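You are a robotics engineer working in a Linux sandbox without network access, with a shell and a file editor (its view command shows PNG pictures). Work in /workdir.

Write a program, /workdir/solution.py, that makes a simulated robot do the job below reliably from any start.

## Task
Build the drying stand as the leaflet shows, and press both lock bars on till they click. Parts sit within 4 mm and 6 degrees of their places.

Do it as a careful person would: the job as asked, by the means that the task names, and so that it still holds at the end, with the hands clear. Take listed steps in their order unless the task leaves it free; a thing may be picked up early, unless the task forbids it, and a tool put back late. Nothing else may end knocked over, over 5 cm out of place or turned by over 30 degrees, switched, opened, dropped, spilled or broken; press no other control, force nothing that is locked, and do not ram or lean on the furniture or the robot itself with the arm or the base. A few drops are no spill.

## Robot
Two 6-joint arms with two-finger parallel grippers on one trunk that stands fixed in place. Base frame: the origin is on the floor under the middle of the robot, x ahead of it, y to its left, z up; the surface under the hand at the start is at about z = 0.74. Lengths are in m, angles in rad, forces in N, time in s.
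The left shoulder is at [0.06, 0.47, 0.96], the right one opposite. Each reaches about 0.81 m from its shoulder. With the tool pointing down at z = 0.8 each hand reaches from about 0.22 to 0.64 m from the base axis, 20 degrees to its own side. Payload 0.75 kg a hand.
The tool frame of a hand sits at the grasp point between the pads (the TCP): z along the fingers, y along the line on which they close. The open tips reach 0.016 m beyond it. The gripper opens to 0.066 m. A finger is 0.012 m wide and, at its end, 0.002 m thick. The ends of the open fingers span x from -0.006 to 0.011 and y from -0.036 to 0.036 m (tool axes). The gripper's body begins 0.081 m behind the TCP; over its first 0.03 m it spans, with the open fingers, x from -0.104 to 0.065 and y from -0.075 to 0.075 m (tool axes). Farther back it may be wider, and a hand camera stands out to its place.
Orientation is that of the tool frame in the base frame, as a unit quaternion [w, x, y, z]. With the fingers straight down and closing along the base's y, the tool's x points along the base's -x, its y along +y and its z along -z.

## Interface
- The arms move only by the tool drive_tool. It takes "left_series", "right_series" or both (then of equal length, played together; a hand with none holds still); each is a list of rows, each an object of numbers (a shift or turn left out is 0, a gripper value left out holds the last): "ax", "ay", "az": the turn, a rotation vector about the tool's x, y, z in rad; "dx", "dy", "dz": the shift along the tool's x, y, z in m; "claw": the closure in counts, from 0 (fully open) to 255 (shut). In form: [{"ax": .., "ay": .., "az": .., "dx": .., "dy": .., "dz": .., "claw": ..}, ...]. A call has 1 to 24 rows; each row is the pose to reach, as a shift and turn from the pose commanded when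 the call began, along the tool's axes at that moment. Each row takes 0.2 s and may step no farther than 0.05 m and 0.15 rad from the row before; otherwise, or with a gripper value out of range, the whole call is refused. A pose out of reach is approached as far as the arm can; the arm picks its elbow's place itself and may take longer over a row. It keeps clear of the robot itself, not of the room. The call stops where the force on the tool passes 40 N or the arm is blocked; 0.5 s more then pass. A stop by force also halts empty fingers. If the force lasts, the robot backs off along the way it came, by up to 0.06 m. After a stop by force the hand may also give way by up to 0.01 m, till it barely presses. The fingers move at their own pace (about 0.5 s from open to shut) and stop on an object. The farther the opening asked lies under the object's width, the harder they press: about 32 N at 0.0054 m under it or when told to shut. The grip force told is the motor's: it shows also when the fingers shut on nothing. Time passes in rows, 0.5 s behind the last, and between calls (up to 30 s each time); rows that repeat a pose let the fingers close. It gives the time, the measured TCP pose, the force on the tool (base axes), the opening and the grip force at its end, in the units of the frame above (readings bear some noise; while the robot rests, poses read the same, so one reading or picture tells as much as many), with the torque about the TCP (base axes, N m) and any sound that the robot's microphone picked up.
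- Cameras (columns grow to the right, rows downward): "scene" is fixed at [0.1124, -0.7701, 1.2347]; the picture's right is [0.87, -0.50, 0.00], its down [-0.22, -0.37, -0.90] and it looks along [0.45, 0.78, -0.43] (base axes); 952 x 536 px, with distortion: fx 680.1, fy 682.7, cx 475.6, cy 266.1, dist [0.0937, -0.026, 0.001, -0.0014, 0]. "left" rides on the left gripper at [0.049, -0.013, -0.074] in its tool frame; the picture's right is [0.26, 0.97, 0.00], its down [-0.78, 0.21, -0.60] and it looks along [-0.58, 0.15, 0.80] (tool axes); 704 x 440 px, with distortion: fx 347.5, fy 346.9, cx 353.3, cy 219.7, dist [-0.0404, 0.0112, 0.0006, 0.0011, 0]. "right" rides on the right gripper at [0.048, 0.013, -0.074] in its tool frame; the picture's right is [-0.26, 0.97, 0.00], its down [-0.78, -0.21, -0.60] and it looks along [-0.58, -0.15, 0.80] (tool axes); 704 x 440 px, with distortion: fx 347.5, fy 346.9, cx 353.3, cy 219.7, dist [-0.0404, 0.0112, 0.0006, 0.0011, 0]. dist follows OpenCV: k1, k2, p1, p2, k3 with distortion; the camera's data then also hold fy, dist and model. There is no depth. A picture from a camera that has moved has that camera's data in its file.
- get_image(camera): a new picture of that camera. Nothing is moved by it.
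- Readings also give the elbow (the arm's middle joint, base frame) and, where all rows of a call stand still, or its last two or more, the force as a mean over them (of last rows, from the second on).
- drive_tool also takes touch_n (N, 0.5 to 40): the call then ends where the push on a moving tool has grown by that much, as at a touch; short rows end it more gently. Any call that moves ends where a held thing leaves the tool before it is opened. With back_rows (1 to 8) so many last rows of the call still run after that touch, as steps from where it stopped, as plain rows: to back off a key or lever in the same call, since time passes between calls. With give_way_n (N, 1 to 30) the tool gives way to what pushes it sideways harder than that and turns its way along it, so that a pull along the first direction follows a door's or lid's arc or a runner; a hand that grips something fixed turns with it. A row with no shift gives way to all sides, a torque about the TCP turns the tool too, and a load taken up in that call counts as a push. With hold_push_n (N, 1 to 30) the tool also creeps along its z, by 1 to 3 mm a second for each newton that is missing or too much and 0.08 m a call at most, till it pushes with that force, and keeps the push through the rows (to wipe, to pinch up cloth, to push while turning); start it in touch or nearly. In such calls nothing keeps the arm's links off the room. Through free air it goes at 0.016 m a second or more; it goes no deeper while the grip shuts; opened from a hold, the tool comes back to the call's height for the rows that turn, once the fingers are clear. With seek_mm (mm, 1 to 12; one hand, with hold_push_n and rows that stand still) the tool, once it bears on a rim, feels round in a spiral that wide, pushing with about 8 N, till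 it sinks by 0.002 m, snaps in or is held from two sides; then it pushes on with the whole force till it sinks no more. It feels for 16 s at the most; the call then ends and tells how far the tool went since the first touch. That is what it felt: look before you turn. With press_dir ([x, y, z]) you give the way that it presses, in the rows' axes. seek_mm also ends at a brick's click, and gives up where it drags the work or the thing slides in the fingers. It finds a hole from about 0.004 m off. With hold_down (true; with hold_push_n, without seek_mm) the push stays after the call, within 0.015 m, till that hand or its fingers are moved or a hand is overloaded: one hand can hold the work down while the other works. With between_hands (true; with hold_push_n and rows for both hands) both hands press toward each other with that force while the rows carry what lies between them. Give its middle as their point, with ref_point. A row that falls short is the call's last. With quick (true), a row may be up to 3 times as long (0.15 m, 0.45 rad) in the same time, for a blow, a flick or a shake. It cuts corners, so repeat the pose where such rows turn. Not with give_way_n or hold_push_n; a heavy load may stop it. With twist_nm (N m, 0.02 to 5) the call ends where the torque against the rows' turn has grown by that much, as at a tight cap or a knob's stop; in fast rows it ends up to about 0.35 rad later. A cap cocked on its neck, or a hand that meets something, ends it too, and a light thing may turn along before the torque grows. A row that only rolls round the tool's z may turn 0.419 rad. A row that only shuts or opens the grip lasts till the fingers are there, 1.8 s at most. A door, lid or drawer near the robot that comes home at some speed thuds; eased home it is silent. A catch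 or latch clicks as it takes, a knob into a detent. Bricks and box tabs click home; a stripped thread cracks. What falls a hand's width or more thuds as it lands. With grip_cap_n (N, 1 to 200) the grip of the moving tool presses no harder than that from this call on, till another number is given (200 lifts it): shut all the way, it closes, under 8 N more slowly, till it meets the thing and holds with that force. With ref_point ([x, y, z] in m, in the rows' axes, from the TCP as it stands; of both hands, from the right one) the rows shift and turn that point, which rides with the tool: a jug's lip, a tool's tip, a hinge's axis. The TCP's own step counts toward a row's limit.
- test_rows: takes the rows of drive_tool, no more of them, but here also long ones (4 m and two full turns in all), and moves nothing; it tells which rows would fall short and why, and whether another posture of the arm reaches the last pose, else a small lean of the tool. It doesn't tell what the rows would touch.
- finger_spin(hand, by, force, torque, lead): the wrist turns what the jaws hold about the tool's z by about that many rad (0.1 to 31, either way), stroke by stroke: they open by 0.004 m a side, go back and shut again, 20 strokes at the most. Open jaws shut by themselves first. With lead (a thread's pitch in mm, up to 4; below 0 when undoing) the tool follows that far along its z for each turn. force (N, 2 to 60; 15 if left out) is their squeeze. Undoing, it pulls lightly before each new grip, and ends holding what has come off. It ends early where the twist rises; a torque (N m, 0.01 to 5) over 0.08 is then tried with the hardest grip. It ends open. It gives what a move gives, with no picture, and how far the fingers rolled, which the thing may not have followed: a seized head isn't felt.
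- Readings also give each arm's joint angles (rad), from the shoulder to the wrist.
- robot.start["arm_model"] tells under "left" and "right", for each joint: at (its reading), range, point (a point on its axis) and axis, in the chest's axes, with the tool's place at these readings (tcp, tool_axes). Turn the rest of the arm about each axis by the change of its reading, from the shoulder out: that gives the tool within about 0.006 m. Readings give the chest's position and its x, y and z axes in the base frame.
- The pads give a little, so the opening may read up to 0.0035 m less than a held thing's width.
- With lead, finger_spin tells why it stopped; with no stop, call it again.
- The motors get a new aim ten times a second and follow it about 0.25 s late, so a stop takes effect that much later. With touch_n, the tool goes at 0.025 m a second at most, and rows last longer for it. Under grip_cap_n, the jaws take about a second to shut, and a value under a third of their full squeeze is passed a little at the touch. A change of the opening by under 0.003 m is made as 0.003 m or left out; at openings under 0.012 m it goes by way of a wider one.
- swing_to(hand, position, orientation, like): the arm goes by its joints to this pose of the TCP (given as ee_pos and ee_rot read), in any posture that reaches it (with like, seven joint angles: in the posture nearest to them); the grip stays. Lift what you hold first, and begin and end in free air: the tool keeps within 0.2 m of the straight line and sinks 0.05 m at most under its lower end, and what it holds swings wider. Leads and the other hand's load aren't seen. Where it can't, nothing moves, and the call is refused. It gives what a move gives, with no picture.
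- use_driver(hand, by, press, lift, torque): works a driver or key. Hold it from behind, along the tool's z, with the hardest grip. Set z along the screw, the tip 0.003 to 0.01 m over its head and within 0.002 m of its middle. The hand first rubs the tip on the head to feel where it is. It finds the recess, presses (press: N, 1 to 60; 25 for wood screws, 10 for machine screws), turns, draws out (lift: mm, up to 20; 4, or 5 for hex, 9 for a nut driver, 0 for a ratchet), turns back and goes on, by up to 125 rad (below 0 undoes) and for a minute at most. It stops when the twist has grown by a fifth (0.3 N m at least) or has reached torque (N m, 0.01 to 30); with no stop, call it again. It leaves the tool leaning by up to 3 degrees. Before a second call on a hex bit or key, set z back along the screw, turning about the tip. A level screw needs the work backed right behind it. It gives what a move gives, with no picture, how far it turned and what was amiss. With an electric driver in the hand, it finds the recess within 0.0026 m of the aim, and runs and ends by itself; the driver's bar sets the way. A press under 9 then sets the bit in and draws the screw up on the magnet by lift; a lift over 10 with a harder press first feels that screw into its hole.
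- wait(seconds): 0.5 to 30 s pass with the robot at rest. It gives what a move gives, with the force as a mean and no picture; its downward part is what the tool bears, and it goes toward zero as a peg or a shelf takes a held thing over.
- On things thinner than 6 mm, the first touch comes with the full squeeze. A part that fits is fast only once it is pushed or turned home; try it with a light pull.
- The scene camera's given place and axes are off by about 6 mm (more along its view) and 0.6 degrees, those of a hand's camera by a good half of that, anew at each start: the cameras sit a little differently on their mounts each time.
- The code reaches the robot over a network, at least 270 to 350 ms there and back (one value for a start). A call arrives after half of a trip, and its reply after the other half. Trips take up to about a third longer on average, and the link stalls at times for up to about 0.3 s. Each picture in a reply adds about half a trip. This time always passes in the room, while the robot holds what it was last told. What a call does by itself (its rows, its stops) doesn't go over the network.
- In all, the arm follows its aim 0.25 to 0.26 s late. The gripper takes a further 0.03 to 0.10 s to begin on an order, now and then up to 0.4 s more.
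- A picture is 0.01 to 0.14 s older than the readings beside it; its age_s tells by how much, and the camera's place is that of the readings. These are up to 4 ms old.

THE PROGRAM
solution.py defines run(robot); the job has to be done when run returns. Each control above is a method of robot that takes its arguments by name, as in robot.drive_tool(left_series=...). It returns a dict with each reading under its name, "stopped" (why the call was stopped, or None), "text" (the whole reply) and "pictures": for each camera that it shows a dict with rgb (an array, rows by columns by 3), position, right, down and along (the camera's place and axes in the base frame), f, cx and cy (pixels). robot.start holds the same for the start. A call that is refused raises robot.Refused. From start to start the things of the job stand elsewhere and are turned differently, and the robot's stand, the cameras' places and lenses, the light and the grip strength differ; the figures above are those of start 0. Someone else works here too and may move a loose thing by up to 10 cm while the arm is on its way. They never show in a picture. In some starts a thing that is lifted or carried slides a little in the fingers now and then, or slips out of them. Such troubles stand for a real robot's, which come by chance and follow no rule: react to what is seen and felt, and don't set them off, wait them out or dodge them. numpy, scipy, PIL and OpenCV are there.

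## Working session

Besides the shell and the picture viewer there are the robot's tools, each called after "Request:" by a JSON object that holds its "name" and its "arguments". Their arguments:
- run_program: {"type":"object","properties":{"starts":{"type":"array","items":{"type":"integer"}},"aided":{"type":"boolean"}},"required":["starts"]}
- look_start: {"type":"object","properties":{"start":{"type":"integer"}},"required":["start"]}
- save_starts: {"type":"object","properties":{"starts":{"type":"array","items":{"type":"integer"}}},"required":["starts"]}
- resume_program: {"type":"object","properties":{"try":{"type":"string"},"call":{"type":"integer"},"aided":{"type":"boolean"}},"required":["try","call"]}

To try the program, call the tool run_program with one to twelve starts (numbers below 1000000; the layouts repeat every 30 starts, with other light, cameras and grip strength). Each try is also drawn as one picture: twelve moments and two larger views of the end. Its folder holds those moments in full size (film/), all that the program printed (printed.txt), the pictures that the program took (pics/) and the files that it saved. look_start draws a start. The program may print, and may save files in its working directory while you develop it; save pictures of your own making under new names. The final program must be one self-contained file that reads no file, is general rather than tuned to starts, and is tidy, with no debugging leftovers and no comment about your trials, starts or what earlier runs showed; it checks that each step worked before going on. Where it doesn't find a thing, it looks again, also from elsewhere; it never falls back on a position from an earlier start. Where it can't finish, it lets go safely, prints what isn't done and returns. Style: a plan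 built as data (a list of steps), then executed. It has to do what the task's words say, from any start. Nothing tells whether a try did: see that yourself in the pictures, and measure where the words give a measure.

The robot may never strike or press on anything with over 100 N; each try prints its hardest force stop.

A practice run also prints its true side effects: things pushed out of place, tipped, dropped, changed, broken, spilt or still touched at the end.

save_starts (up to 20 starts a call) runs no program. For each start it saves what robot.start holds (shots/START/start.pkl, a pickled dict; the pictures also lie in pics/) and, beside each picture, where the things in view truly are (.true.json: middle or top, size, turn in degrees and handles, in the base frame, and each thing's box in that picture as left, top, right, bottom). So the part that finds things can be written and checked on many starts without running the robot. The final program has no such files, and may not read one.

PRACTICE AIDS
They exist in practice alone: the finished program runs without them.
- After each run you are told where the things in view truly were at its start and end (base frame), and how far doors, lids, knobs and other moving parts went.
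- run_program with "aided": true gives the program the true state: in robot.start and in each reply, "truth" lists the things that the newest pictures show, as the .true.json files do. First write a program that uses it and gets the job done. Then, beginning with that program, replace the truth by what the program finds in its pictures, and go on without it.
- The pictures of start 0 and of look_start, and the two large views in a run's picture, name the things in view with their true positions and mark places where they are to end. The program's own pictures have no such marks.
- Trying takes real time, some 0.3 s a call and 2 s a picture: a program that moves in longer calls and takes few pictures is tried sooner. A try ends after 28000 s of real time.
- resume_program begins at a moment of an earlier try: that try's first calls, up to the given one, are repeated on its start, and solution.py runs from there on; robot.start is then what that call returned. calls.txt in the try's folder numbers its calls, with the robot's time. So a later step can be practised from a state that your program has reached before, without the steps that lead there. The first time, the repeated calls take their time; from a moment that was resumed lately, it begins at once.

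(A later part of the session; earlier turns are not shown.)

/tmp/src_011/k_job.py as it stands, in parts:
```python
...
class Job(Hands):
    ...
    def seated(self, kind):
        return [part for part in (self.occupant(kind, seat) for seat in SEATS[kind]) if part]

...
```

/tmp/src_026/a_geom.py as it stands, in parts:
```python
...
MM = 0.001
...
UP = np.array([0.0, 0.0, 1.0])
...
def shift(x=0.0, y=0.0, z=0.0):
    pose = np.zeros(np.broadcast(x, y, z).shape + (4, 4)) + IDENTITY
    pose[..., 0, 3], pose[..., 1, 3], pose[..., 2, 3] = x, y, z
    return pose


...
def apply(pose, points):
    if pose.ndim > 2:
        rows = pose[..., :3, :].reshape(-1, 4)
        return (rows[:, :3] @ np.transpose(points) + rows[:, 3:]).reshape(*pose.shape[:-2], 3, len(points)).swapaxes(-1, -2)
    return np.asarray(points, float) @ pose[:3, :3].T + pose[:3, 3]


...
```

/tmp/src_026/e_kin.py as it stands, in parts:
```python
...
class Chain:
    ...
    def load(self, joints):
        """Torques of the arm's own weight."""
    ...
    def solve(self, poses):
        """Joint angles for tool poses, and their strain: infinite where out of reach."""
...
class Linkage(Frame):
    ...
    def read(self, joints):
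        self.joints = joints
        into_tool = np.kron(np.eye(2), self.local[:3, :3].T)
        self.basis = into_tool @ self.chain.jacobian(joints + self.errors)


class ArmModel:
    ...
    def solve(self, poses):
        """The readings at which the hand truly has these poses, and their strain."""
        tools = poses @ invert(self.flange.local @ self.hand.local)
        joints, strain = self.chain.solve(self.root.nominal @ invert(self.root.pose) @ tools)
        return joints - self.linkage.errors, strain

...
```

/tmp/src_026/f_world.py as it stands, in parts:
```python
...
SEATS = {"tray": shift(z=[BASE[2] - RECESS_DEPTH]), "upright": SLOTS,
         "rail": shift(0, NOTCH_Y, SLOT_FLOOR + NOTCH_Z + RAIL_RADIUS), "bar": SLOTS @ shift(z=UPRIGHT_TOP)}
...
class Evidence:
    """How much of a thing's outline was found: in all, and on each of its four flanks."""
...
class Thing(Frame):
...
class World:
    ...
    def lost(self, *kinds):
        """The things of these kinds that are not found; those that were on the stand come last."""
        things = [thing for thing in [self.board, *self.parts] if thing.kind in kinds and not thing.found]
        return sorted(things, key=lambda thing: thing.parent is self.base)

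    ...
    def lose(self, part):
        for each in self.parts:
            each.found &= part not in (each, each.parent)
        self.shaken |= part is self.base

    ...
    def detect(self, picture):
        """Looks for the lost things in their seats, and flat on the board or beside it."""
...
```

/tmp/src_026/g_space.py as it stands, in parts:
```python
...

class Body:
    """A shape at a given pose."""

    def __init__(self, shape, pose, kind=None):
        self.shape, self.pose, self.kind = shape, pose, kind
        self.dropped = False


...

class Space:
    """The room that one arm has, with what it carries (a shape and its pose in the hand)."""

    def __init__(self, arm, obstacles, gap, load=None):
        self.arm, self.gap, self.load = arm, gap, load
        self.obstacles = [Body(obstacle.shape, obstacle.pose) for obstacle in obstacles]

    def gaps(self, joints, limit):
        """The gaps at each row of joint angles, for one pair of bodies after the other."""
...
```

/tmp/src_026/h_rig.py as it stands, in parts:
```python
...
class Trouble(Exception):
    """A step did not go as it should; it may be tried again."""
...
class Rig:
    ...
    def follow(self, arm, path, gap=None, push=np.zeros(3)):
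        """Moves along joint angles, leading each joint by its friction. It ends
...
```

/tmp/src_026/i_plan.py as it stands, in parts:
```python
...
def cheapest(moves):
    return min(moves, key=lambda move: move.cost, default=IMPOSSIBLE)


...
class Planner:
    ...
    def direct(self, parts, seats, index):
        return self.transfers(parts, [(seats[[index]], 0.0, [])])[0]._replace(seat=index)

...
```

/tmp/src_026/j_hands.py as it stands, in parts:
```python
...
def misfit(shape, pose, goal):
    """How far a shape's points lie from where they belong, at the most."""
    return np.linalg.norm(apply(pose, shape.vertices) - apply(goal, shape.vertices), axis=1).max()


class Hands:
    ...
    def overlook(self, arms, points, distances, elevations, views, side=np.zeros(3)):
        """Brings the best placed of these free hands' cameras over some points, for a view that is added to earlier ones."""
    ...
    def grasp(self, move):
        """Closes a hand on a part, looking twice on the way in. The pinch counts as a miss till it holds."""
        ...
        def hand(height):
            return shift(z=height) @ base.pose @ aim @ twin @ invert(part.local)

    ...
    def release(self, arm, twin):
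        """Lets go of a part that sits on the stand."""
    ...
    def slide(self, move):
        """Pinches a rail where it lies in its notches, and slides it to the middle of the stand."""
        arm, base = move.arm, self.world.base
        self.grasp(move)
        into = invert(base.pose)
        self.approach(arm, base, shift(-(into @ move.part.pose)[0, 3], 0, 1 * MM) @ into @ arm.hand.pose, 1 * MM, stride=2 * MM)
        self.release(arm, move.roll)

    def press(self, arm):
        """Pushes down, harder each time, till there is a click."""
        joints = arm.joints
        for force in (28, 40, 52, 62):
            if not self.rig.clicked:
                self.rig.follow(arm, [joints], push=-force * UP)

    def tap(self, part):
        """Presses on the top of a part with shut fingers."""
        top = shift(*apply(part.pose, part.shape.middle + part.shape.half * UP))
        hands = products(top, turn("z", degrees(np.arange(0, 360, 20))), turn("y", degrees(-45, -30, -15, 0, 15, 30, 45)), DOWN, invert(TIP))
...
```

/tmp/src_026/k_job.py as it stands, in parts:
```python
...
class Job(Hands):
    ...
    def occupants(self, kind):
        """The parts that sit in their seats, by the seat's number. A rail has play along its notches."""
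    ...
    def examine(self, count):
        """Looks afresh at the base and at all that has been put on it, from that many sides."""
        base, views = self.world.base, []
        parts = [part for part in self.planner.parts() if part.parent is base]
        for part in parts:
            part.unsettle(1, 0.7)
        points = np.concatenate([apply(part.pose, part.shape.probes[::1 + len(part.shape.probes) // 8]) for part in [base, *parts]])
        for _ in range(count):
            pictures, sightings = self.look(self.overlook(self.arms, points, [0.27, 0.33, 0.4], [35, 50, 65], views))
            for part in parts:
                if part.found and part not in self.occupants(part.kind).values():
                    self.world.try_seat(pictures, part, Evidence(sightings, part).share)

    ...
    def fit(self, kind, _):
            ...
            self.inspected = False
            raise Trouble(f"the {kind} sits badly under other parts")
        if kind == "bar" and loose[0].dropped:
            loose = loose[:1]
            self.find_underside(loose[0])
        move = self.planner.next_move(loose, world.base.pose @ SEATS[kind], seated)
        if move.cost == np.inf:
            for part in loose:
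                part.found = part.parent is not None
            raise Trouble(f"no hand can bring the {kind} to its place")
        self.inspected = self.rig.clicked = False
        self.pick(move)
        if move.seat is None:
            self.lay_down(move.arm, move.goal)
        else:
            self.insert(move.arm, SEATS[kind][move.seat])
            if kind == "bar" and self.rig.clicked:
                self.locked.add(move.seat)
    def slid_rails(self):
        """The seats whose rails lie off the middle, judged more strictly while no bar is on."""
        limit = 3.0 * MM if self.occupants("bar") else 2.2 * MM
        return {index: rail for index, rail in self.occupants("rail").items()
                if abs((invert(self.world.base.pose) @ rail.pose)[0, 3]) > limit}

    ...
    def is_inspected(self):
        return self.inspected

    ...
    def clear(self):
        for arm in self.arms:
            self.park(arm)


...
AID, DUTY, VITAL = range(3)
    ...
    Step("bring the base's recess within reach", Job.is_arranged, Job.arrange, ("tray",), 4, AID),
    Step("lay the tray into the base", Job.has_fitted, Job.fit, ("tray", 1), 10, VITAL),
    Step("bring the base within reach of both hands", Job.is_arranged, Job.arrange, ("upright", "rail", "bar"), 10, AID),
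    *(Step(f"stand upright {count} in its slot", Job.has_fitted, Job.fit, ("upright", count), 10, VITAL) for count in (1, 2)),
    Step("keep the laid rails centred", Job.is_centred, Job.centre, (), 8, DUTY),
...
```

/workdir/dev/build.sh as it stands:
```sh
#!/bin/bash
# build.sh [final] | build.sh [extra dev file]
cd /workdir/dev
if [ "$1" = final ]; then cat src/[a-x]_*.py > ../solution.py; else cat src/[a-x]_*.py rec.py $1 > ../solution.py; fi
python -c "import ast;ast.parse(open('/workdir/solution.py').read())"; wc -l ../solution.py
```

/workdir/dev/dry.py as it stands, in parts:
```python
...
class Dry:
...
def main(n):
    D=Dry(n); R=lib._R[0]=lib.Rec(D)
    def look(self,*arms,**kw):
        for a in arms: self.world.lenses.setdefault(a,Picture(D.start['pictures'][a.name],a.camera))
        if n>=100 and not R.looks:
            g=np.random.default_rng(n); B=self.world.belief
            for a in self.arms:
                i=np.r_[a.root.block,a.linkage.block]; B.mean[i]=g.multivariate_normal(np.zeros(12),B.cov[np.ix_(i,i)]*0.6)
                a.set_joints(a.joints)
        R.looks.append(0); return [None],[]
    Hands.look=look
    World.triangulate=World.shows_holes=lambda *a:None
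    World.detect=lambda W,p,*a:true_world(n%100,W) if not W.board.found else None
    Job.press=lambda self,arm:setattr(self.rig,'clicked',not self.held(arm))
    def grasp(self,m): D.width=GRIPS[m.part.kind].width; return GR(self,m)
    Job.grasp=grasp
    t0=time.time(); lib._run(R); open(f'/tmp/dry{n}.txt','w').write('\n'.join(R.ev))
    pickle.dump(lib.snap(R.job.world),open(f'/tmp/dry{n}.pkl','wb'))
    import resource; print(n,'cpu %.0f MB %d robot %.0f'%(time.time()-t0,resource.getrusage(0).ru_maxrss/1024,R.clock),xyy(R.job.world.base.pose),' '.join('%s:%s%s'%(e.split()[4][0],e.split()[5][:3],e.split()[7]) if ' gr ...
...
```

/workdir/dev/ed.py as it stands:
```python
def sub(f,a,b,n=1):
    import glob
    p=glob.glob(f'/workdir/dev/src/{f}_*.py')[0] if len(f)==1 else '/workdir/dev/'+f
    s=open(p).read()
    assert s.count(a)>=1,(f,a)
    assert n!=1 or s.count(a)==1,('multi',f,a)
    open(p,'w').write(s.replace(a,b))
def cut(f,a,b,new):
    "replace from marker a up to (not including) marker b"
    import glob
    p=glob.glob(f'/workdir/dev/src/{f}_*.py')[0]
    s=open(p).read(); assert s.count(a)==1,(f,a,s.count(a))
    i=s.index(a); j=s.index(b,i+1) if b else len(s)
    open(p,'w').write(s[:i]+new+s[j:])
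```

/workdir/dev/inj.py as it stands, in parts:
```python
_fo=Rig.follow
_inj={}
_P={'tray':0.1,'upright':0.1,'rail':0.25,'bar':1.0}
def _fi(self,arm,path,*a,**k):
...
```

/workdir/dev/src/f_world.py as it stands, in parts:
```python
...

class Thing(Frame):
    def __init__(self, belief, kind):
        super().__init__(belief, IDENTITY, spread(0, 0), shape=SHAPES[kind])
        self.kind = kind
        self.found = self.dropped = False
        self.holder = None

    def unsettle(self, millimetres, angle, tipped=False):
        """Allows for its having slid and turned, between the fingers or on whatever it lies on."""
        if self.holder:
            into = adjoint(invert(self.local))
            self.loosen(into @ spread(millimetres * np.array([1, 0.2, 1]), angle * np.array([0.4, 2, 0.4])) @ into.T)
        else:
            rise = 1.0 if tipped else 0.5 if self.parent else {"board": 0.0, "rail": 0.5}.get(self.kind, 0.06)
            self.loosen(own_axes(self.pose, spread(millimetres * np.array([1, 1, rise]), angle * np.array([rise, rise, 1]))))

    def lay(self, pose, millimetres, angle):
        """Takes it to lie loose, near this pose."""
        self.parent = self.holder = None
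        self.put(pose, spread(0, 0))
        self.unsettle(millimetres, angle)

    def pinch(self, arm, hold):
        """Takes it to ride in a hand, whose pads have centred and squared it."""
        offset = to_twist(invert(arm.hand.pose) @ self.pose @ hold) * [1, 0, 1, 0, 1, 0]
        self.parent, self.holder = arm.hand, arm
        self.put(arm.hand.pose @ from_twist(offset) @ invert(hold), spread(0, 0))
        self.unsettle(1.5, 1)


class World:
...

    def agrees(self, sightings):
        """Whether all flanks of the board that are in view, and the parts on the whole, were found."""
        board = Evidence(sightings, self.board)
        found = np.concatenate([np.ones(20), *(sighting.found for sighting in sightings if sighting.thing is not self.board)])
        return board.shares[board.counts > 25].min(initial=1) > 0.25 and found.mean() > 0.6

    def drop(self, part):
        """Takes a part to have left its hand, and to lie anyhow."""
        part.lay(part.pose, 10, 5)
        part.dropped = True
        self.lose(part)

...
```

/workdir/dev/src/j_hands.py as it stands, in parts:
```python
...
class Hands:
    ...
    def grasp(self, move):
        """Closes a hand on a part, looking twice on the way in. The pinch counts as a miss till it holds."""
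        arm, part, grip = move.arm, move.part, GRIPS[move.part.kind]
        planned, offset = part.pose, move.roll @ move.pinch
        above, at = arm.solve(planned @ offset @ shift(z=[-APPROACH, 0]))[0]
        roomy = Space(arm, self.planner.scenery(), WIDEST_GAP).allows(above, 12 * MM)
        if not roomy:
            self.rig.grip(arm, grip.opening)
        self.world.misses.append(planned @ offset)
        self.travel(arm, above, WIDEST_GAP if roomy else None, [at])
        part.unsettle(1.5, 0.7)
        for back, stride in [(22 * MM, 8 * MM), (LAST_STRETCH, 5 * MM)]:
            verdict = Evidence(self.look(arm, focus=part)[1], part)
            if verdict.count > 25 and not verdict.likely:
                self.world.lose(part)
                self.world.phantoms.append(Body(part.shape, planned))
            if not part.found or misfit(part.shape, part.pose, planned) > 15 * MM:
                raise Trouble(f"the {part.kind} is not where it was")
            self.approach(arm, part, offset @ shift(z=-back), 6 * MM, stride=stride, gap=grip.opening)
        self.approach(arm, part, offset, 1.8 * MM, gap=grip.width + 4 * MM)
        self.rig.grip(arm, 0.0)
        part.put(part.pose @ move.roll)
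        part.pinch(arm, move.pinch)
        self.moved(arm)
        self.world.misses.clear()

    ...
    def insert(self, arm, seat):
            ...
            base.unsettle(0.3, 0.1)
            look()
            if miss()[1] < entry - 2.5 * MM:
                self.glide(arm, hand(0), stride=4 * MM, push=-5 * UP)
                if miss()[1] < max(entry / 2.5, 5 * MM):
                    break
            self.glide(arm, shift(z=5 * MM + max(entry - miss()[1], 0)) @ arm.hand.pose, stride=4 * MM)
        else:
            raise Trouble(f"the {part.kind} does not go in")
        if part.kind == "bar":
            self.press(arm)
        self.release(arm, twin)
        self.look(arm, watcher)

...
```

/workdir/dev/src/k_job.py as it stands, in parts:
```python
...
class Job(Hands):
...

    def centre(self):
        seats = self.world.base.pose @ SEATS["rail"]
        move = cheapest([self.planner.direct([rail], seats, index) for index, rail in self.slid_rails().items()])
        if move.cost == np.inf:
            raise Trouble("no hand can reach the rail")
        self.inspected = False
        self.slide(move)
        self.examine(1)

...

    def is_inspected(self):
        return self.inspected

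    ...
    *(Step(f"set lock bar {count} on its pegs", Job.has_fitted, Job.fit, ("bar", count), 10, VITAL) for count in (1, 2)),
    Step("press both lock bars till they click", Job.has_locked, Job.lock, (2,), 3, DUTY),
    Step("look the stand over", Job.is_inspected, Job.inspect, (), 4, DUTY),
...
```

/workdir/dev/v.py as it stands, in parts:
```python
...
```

```bash
cd /workdir/dev && cat > /tmp/e4.py <<'E'
from ed import *
s=open('src/j_hands.py').read(); i=s.index('    def press(self, arm):')
open('src/j_hands.py','w').write(s[:i]+'''    def press(self, arm):
        """Pushes a held bar down, harder each time and against the hand's drift, till there is a click."""
        start = aim = arm.hand.pose
        for force in range(28, 90, 12):
            if self.rig.clicked or self.rig.follow(arm, [arm.solve(aim)[0]], push=-force * UP):
                return
            aim = shift(*0.7 * (start - arm.hand.pose)[:2, 3]) @ aim


''')
cut('k','    def centre(self):','    def is_inspected(','''    def hold_in_place(self, seated):
        """The best way to pinch one of some parts in their seats, which are given by number."""
        move = cheapest([self.planner.direct([part], self.world.base.pose @ SEATS[part.kind], index) for index, part in seated.items()])
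        if move.cost == np.inf:
            raise Trouble("no hand can reach it")
        self.inspected = self.rig.clicked = False
        return move

    def centre(self):
        self.slide(self.hold_in_place(self.slid_rails()))
        self.examine(1)

    def has_locked(self, count):
        return len(self.locked) >= count

    def lock(self, _):
        move = self.hold_in_place({index: bar for index, bar in self.occupants("bar").items() if index not in self.locked})
        self.grasp(move)
        self.press(move.arm)
        if self.rig.clicked:
            self.locked.add(move.seat)
        self.release(move.arm, move.roll)

''')
sub('k','Job.lock, (2,), 3, DUTY','Job.lock, (2,), 5, DUTY')
E
python - < /tmp/e4.py; grep -n "Job.press" dry.py; sed -i "s/Job.press=lambda self,arm:setattr(self.rig,'clicked',not self.held(arm))/Job.press=lambda self,arm:setattr(self.rig,'clicked',sys._getframe(1).f_code.co_name=='lock')/" dry.py; ./dryall.sh 2 0; python mkres.py 026_28 111
```

```text
36:    Job.press=lambda self,arm:setattr(self.rig,'clicked',not self.held(arm))
2 cpu 36 MB 304 robot 608 (0.483 -0.040 -90) r:tra0.6 r:upr0.6 r:upr2.5 > l:upr0.6 l:rai1.5 l:rai1.0 l:rai0.8 l:rai0.6 l:bar1.1 r:bar0.5 r:bar0.1 l:bar0.4
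0 cpu 81 MB 317 robot 621 (0.540 -0.082 -110) r:tra4.6 r:bas21.8 r:bas19.3 r:upr1.7 r:upr3.3 > r:upr0.7 r:rai3.3 l:rai3.4 l:rai2.1 l:rai1.5 l:bar1.7 r:bar0.4 r:bar0.1 l:bar1.9
2656 ../solution.py
resume 026_start28 call 509
```

Request:
{"name": "resume_program", "arguments": {"try": "026_start28", "call": 509, "aided": true}}

```text
start 28: the program ran to its end; ended at 1464 s after 91 calls; force stops 0; side effects: none; picture: runs/027_start28/film.png
truly, at the start (base frame, m): bamboo stand base middle [0.483, -0.04, 0.758], turned -90.0 degrees; drip tray middle [0.318, -0.04, 0.76], turned -88.0 degrees; stand upright middle [0.325, -0.248, 0.752], turned 2.0 degrees; stand upright middle [0.521, -0.248, 0.752], turned 2.0 degrees; bamboo rail middle [0.403, 0.219, 0.756], turned 0.0 degrees; bamboo rail middle [0.403, 0.185, 0.756], turned 0.0 degrees; bamboo rail middle [0.403, 0.151, 0.756], turned 0.0 degrees; bamboo rail middle [0.403, 0.117, 0.756], turned 0.0 degrees; lock bar middle [0.318, 0.076, 0.753], turned -90.0 degrees; lock bar middle [0.318, -0.156, 0.753], turned -90.0 degrees; yellow t-shirt middle [0.471, 0.399, 0.772], its own corners (two of the hem, then the upper outer ends) [[0.392, 0.395, 0.741], [0.464, 0.403, 0.741], [0.52, 0.301, 0.741], [0.416, 0.476, 0.741]], the middle of its top edge [0.555, 0.377, 0.745], 20% lying open; stand parts board middle [0.423, -0.04, 0.748], turned -90.0 degrees
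truly, at the end (base frame, m): bamboo stand base middle [0.483, -0.04, 0.758], turned -90.0 degrees; drip tray middle [0.483, -0.039, 0.779], turned -90.0 degrees; stand upright middle [0.483, -0.14, 0.834], turned 90.0 degrees; stand upright middle [0.483, 0.06, 0.834], turned -90.0 degrees; bamboo rail middle [0.531, -0.039, 0.9], turned 90.0 degrees; bamboo rail middle [0.435, -0.041, 0.9], turned -90.0 degrees; bamboo rail middle [0.467, -0.041, 0.9], turned -90.0 degrees; bamboo rail middle [0.499, -0.041, 0.9], turned 90.0 degrees; lock bar middle [0.483, 0.06, 0.916], turned 91.0 degrees; lock bar middle [0.483, -0.14, 0.916], turned -90.0 degrees; yellow t-shirt middle [0.471, 0.399, 0.772], its own corners (two of the hem, then the upper outer ends) [[0.392, 0.395, 0.741], [0.464, 0.403, 0.741], [0.52, 0.301, 0.741], [0.416, 0.476, 0.741]], the middle of its top edge [0.555, 0.377, 0.745], 20% lying open
```

```bash
cd /workdir/dev && cat > pf.py <<'E'
from v import *
for f in sorted(glob.glob('../runs/%s_start*/events.txt'%sys.argv[1])):
    ev=open(f).read().split('\n'); d=load(f.split('/')[2])
    for i,e in enumerate(ev):
        if ' press ' in e and 'TROUBLE' not in e:
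            c0=int(e.split()[0][1:]); h=e.split()[-1]; c1=int(ev[i+1].split()[0][1:]); R=[d['log'][c][2] for c in range(c0,c1+1)]
            print(f.split('/')[2],h,ev[i+1].split()[3:6],[round(r[h+'_force'][2]) for r in R],[round(1e3*np.linalg.norm(np.subtract(r[h+'_ee_pos'],R[0][h+'_ee_pos'])[:2]),1).item() for r in R[1:]],round(1e3*(R[-1][h+'_ee_pos'][2]-R[0][h+'_ee_pos'][2]),1))
E
python pf.py 027
```

```text
027_start28 right ['SOUND', 'snap'] [-1, 14, 20] [0.6, 0.6] -1.6
027_start28 left ['open_fingers', 'left', '0.026000000000000002'] [-1, 15, 20, 22, 26, 29, 35] [0.3, 0.6, 1.1, 0.2, 0.1, 0.2] 0.4
027_start28 left ['open_fingers', 'left', '0.026000000000000002'] [0, 15, 20, 21, 26, 30, 33] [0.3, 0.4, 0.7, 2.0, 0.3, 0.4] 0.2
027_start28 left ['open_fingers', 'left', '0.026000000000000002'] [1, 15, 18, 21, 26, 27, 35] [0.3, 0.5, 0.9, 0.8, 0.4, 0.9] 0.3
027_start28 left ['open_fingers', 'left', '0.026000000000000002'] [1, 13, 19, 20, 28, 31, 33] [0.4, 0.3, 1.0, 0.5, 0.7, 0.8] 0.4
```

```bash
cd /workdir/dev && grep "INJECT\|FOUND\|TROUBLE\|HOLES\| pick \|lay_down\|LOST\|SOUND" ../runs/026_start9/events.txt | awk '/INJECT/{f=1} f' | awk '!/look . [0-9]\.[0-9]s +LOST:(bar|rail)$/' | cut -c1-140 | head -70
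```

```text
c187 L41 t421 INJECT rail [0.052 0.074 0.239]
c189 L41 t424 TROUBLE the rail is not between the fingers
c199 L44 t460   FOUND det rail[54. 29.  8.][0. 0.]
c199 L44 t460 pick right rail#8 cost 2.4 lean 17 roll 0
c205 L46 t482 TROUBLE the rail is not where it was
c205 L46 t482 pick right rail#8 cost 3.0 lean -32 roll 0
c208 L47 t493 TROUBLE the rail is not where it was
c218 L50 t531   FOUND det rail[56. 22.  8.][ 0. -0.]
c218 L50 t531 pick right rail#8 cost 3.3 lean -0 roll -0
c222 L51 t550 TROUBLE the rail is not where it was
c223 L51 t555 pick right rail#8 cost 3.9 lean -16 roll 0
c226 L52 t565 TROUBLE the rail is not where it was
c226 L52 t565 pick right rail#8 cost 4.2 lean -5 roll 0
c229 L53 t575 TROUBLE the rail is not where it was
c241 L56 t614   FOUND tri rail[27.  8. 91.][44. -0.]
c241 L56 t614 pick right rail#8 cost 0.6 lean -24 roll -0
c270 L62 t672 pick left rail#6 cost 0.7 lean 35 roll 0
c302 L68 t739 pick left rail#7 cost 0.6 lean 35 roll 0
c343 L76 t836 pick left bar#5 cost 1.1 lean -28 roll 1
c347 L77 t846   look l 0.6s bar5:0.01/113  LOST:bar
c347 L78 t846 TROUBLE the bar is not where it was
c356 L80 t875   look l 0.7s tra1:0.54/33  LOST:bar
c356 L81 t875   FOUND det bar[-108.   40.   -0.][-0. -0.]
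c356 L81 t875 pick left bar#5 cost 1.0 lean -28 roll -0
c366 L83 t901 INJECT bar [0.064 0.076 0.205]
c368 L83 t904 TROUBLE the bar is not between the fingers
c381 L88 t950   FOUND tri bar[-97.  64.   3.][-3.  2.]
c385 L89 t968   HOLES facing [-0. -0.  1.]
c385 L89 t968 pick left bar#5 cost 3.7 lean -30 roll -0
c395 L91 t998 lay_down left [0.408 0.155 0.811]
c408 L95 t1035   HOLES facing [-0.7 -0.7 -0. ]
c408 L95 t1035 pick left bar#5 cost 2.1 lean 45 roll -0
c418 L97 t1063 lay_down left [0.282 0.081 0.746]
c434 L101 t1112 pick left bar#5 cost 0.7 lean 28 roll -0
c459 L106 t1165 SOUND snap
c464 L107 t1171 pick right bar#4 cost 0.4 lean -15 roll -1
c474 L109 t1196 INJECT bar [-0.095  0.056  0.212]
c476 L109 t1199 TROUBLE the bar is not between the fingers
c487 L111 t1238   look l 0.9s upr2:0.47/25  LOST:bar
c487 L112 t1238   FOUND tri bar[-209.  -47.   14.][ 8. -0.]
c496 L114 t1274 pick right bar#4 cost 0.1 lean 32 roll 5
c499 L115 t1284 TROUBLE the bar is not where it was
c502 L116 t1294   HOLES facing [ 0.4 -0.9  0.1]
c502 L116 t1294 pick right bar#4 cost 3.4 lean -35 roll 9
c512 L118 t1322 lay_down right [ 0.5   -0.297  0.811]
c526 L122 t1364 pick right bar#4 cost 0.6 lean 52 roll -0
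c572 L131 t1457 SOUND snap
```

```bash
cd /workdir/dev && sed -i 's/\.dropped\b/.astray/g' src/*.py *.py && cat > /tmp/e5.py <<'E'
from ed import *
sub('j','''                if count >= 3 or not any(part.astray for part in world.lost(*kinds)):
                    world.detect(picture)
        if world.lost(*kinds):
            world.phantoms.clear()
''','''                strays = [part for part in world.lost(*kinds) if part.astray]
                if count >= 3 or not strays:
                    world.detect(picture)
                for part in strays:
                    if part.found:
                        self.verify(part, picture.camera.pose)
        if world.lost(*kinds):
            world.phantoms.clear()

    def verify(self, part, first_view):
        """Looks at a part from a second side. It was a phantom unless it shows at the same place."""
        pose = part.pose
        arm = self.overlook(self.arms, part.landmarks(), [0.28, 0.35], [50, 62, 74], [first_view] * 2)
        verdict = Evidence(self.look(arm, focus=part)[1], part)
        if (verdict.count > 25 and not verdict.likely) or misfit(part.shape, part.pose, pose) > 10 * MM:
            self.world.refute(part, pose)
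''')
sub('j','''                self.world.lose(part)
                self.world.phantoms.append(Body(part.shape, planned))
''','''                self.world.refute(part, planned)
''')
sub('f','''    def agrees(self''','''    def refute(self, part, pose):
        """Takes a part to be lost, and what looked like it at this pose for a phantom."""
        self.lose(part)
        self.phantoms.append(Body(part.shape, pose))

    def agrees(self''')
sub('f','''class Thing(Frame):
    def __init__''','''class Thing(Frame):
    """The board or a part. A part is astray from a mishap till it is fitted: it may lie anyhow."""

    def __init__''')
sub('f','''    def unsettle(self''','''    def landmarks(self):
        return apply(self.pose, self.shape.probes[::1 + len(self.shape.probes) // 8])

    def unsettle(self''')
sub('f','"""Takes a part to have left its hand, and to lie anyhow."""','"""Takes a part to have left its hand."""')
sub('k','[apply(part.pose, part.shape.probes[::1 + len(part.shape.probes) // 8]) for part in [base, *parts]]','[part.landmarks() for part in [base, *parts]]')
sub('k','''                part.found = part.parent is not None
''','''                part.found, part.astray = part.parent is not None, True
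''')
sub('j','''        else:
            raise Trouble(f"the {part.kind} does not go in")''','''        else:
            part.astray = True
            raise Trouble(f"the {part.kind} does not go in")''')
s=open('src/k_job.py').read().replace('), 10, VITAL) for','), 14, VITAL) for').replace('("tray", 1), 10,','("tray", 1), 14,'); open('src/k_job.py','w').write(s)
# Body moves to the shapes
s=open('src/g_space.py').read(); i,j=s.index('class Body:'),s.index('class Space:'); body=s[i:j]; open('src/g_space.py','w').write(s[:i]+s[j:])
open('src/b_shapes.py','a').write(body)
E
python - < /tmp/e5.py; tail -22 src/b_shapes.py; ./dryall.sh 2 4;  X=inj.py python dry.py 2 | uniq | tail -3 | cut -c1-200
```

```text
    """The table, and the room left to the leaflet behind the board and to what lies beside it."""
    shape = Shape().box((-300, 700), (-900, 900), (-200, -6))
    shape.box((-150, 400), (360, 900), (-6, 62)).box((-150, 400), (-900, -420), (-6, 60))
    leaflet = [(222, -6), (380, 275), (700, 275), (700, -6)]
    return shape.solid(np.array([(x, y, z) for x, z in leaflet for y in (-400, 400)]) * MM)


SHAPES = {"base": base_shape(), "tray": tray_shape(), "upright": upright_shape(), "rail": rail_shape(),
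          "bar": Shape("teal").block(BAR), "board": board_shape()}


class Body:
    """A shape at a given pose."""

    def __init__(self, shape, pose, kind=None):
        self.shape, self.pose, self.kind = shape, pose, kind
        self.astray = False


TRUNK = Body(trunk_shape(), IDENTITY)


2 cpu 29 MB 302 robot 608 (0.483 -0.040 -90) r:tra0.6 r:upr0.6 r:upr2.5 > l:upr0.6 l:rai1.5 l:rai1.0 l:rai0.8 l:rai0.6 l:bar1.1 r:bar0.5 r:bar0.1 l:bar0.4
4 cpu 32 MB 302 robot 589 (0.533 0.060 -90) l:tra1.5 r:upr0.9 r:upr3.0 > l:upr0.9 l:rai1.1 l:rai0.7 l:rai0.5 l:rai0.3 r:bar1.4 l:bar0.5 l:bar0.1 r:bar1.1
inject bar
The stand is built, and both lock bars have clicked.
2 cpu 33 MB 301 robot 622 (0.483 -0.040 -90) r:tra0.6 r:upr0.6 r:upr2.5 > l:upr0.6 l:rai1.5 l:rai1.0 l:rai0.8 l:rai0.6 l:bar1.1 r:bar0.5 r:bar0.1 l:bar0.4
```

```bash
cd /workdir/dev && sed -i "s/^_P=.*/_P={'tray':0.5,'upright':0.4,'rail':0.35,'bar':0.35}/" inj.py && ./build.sh inj.py && cp -r src /tmp/src_028
```

```text
2680 ../solution.py
```

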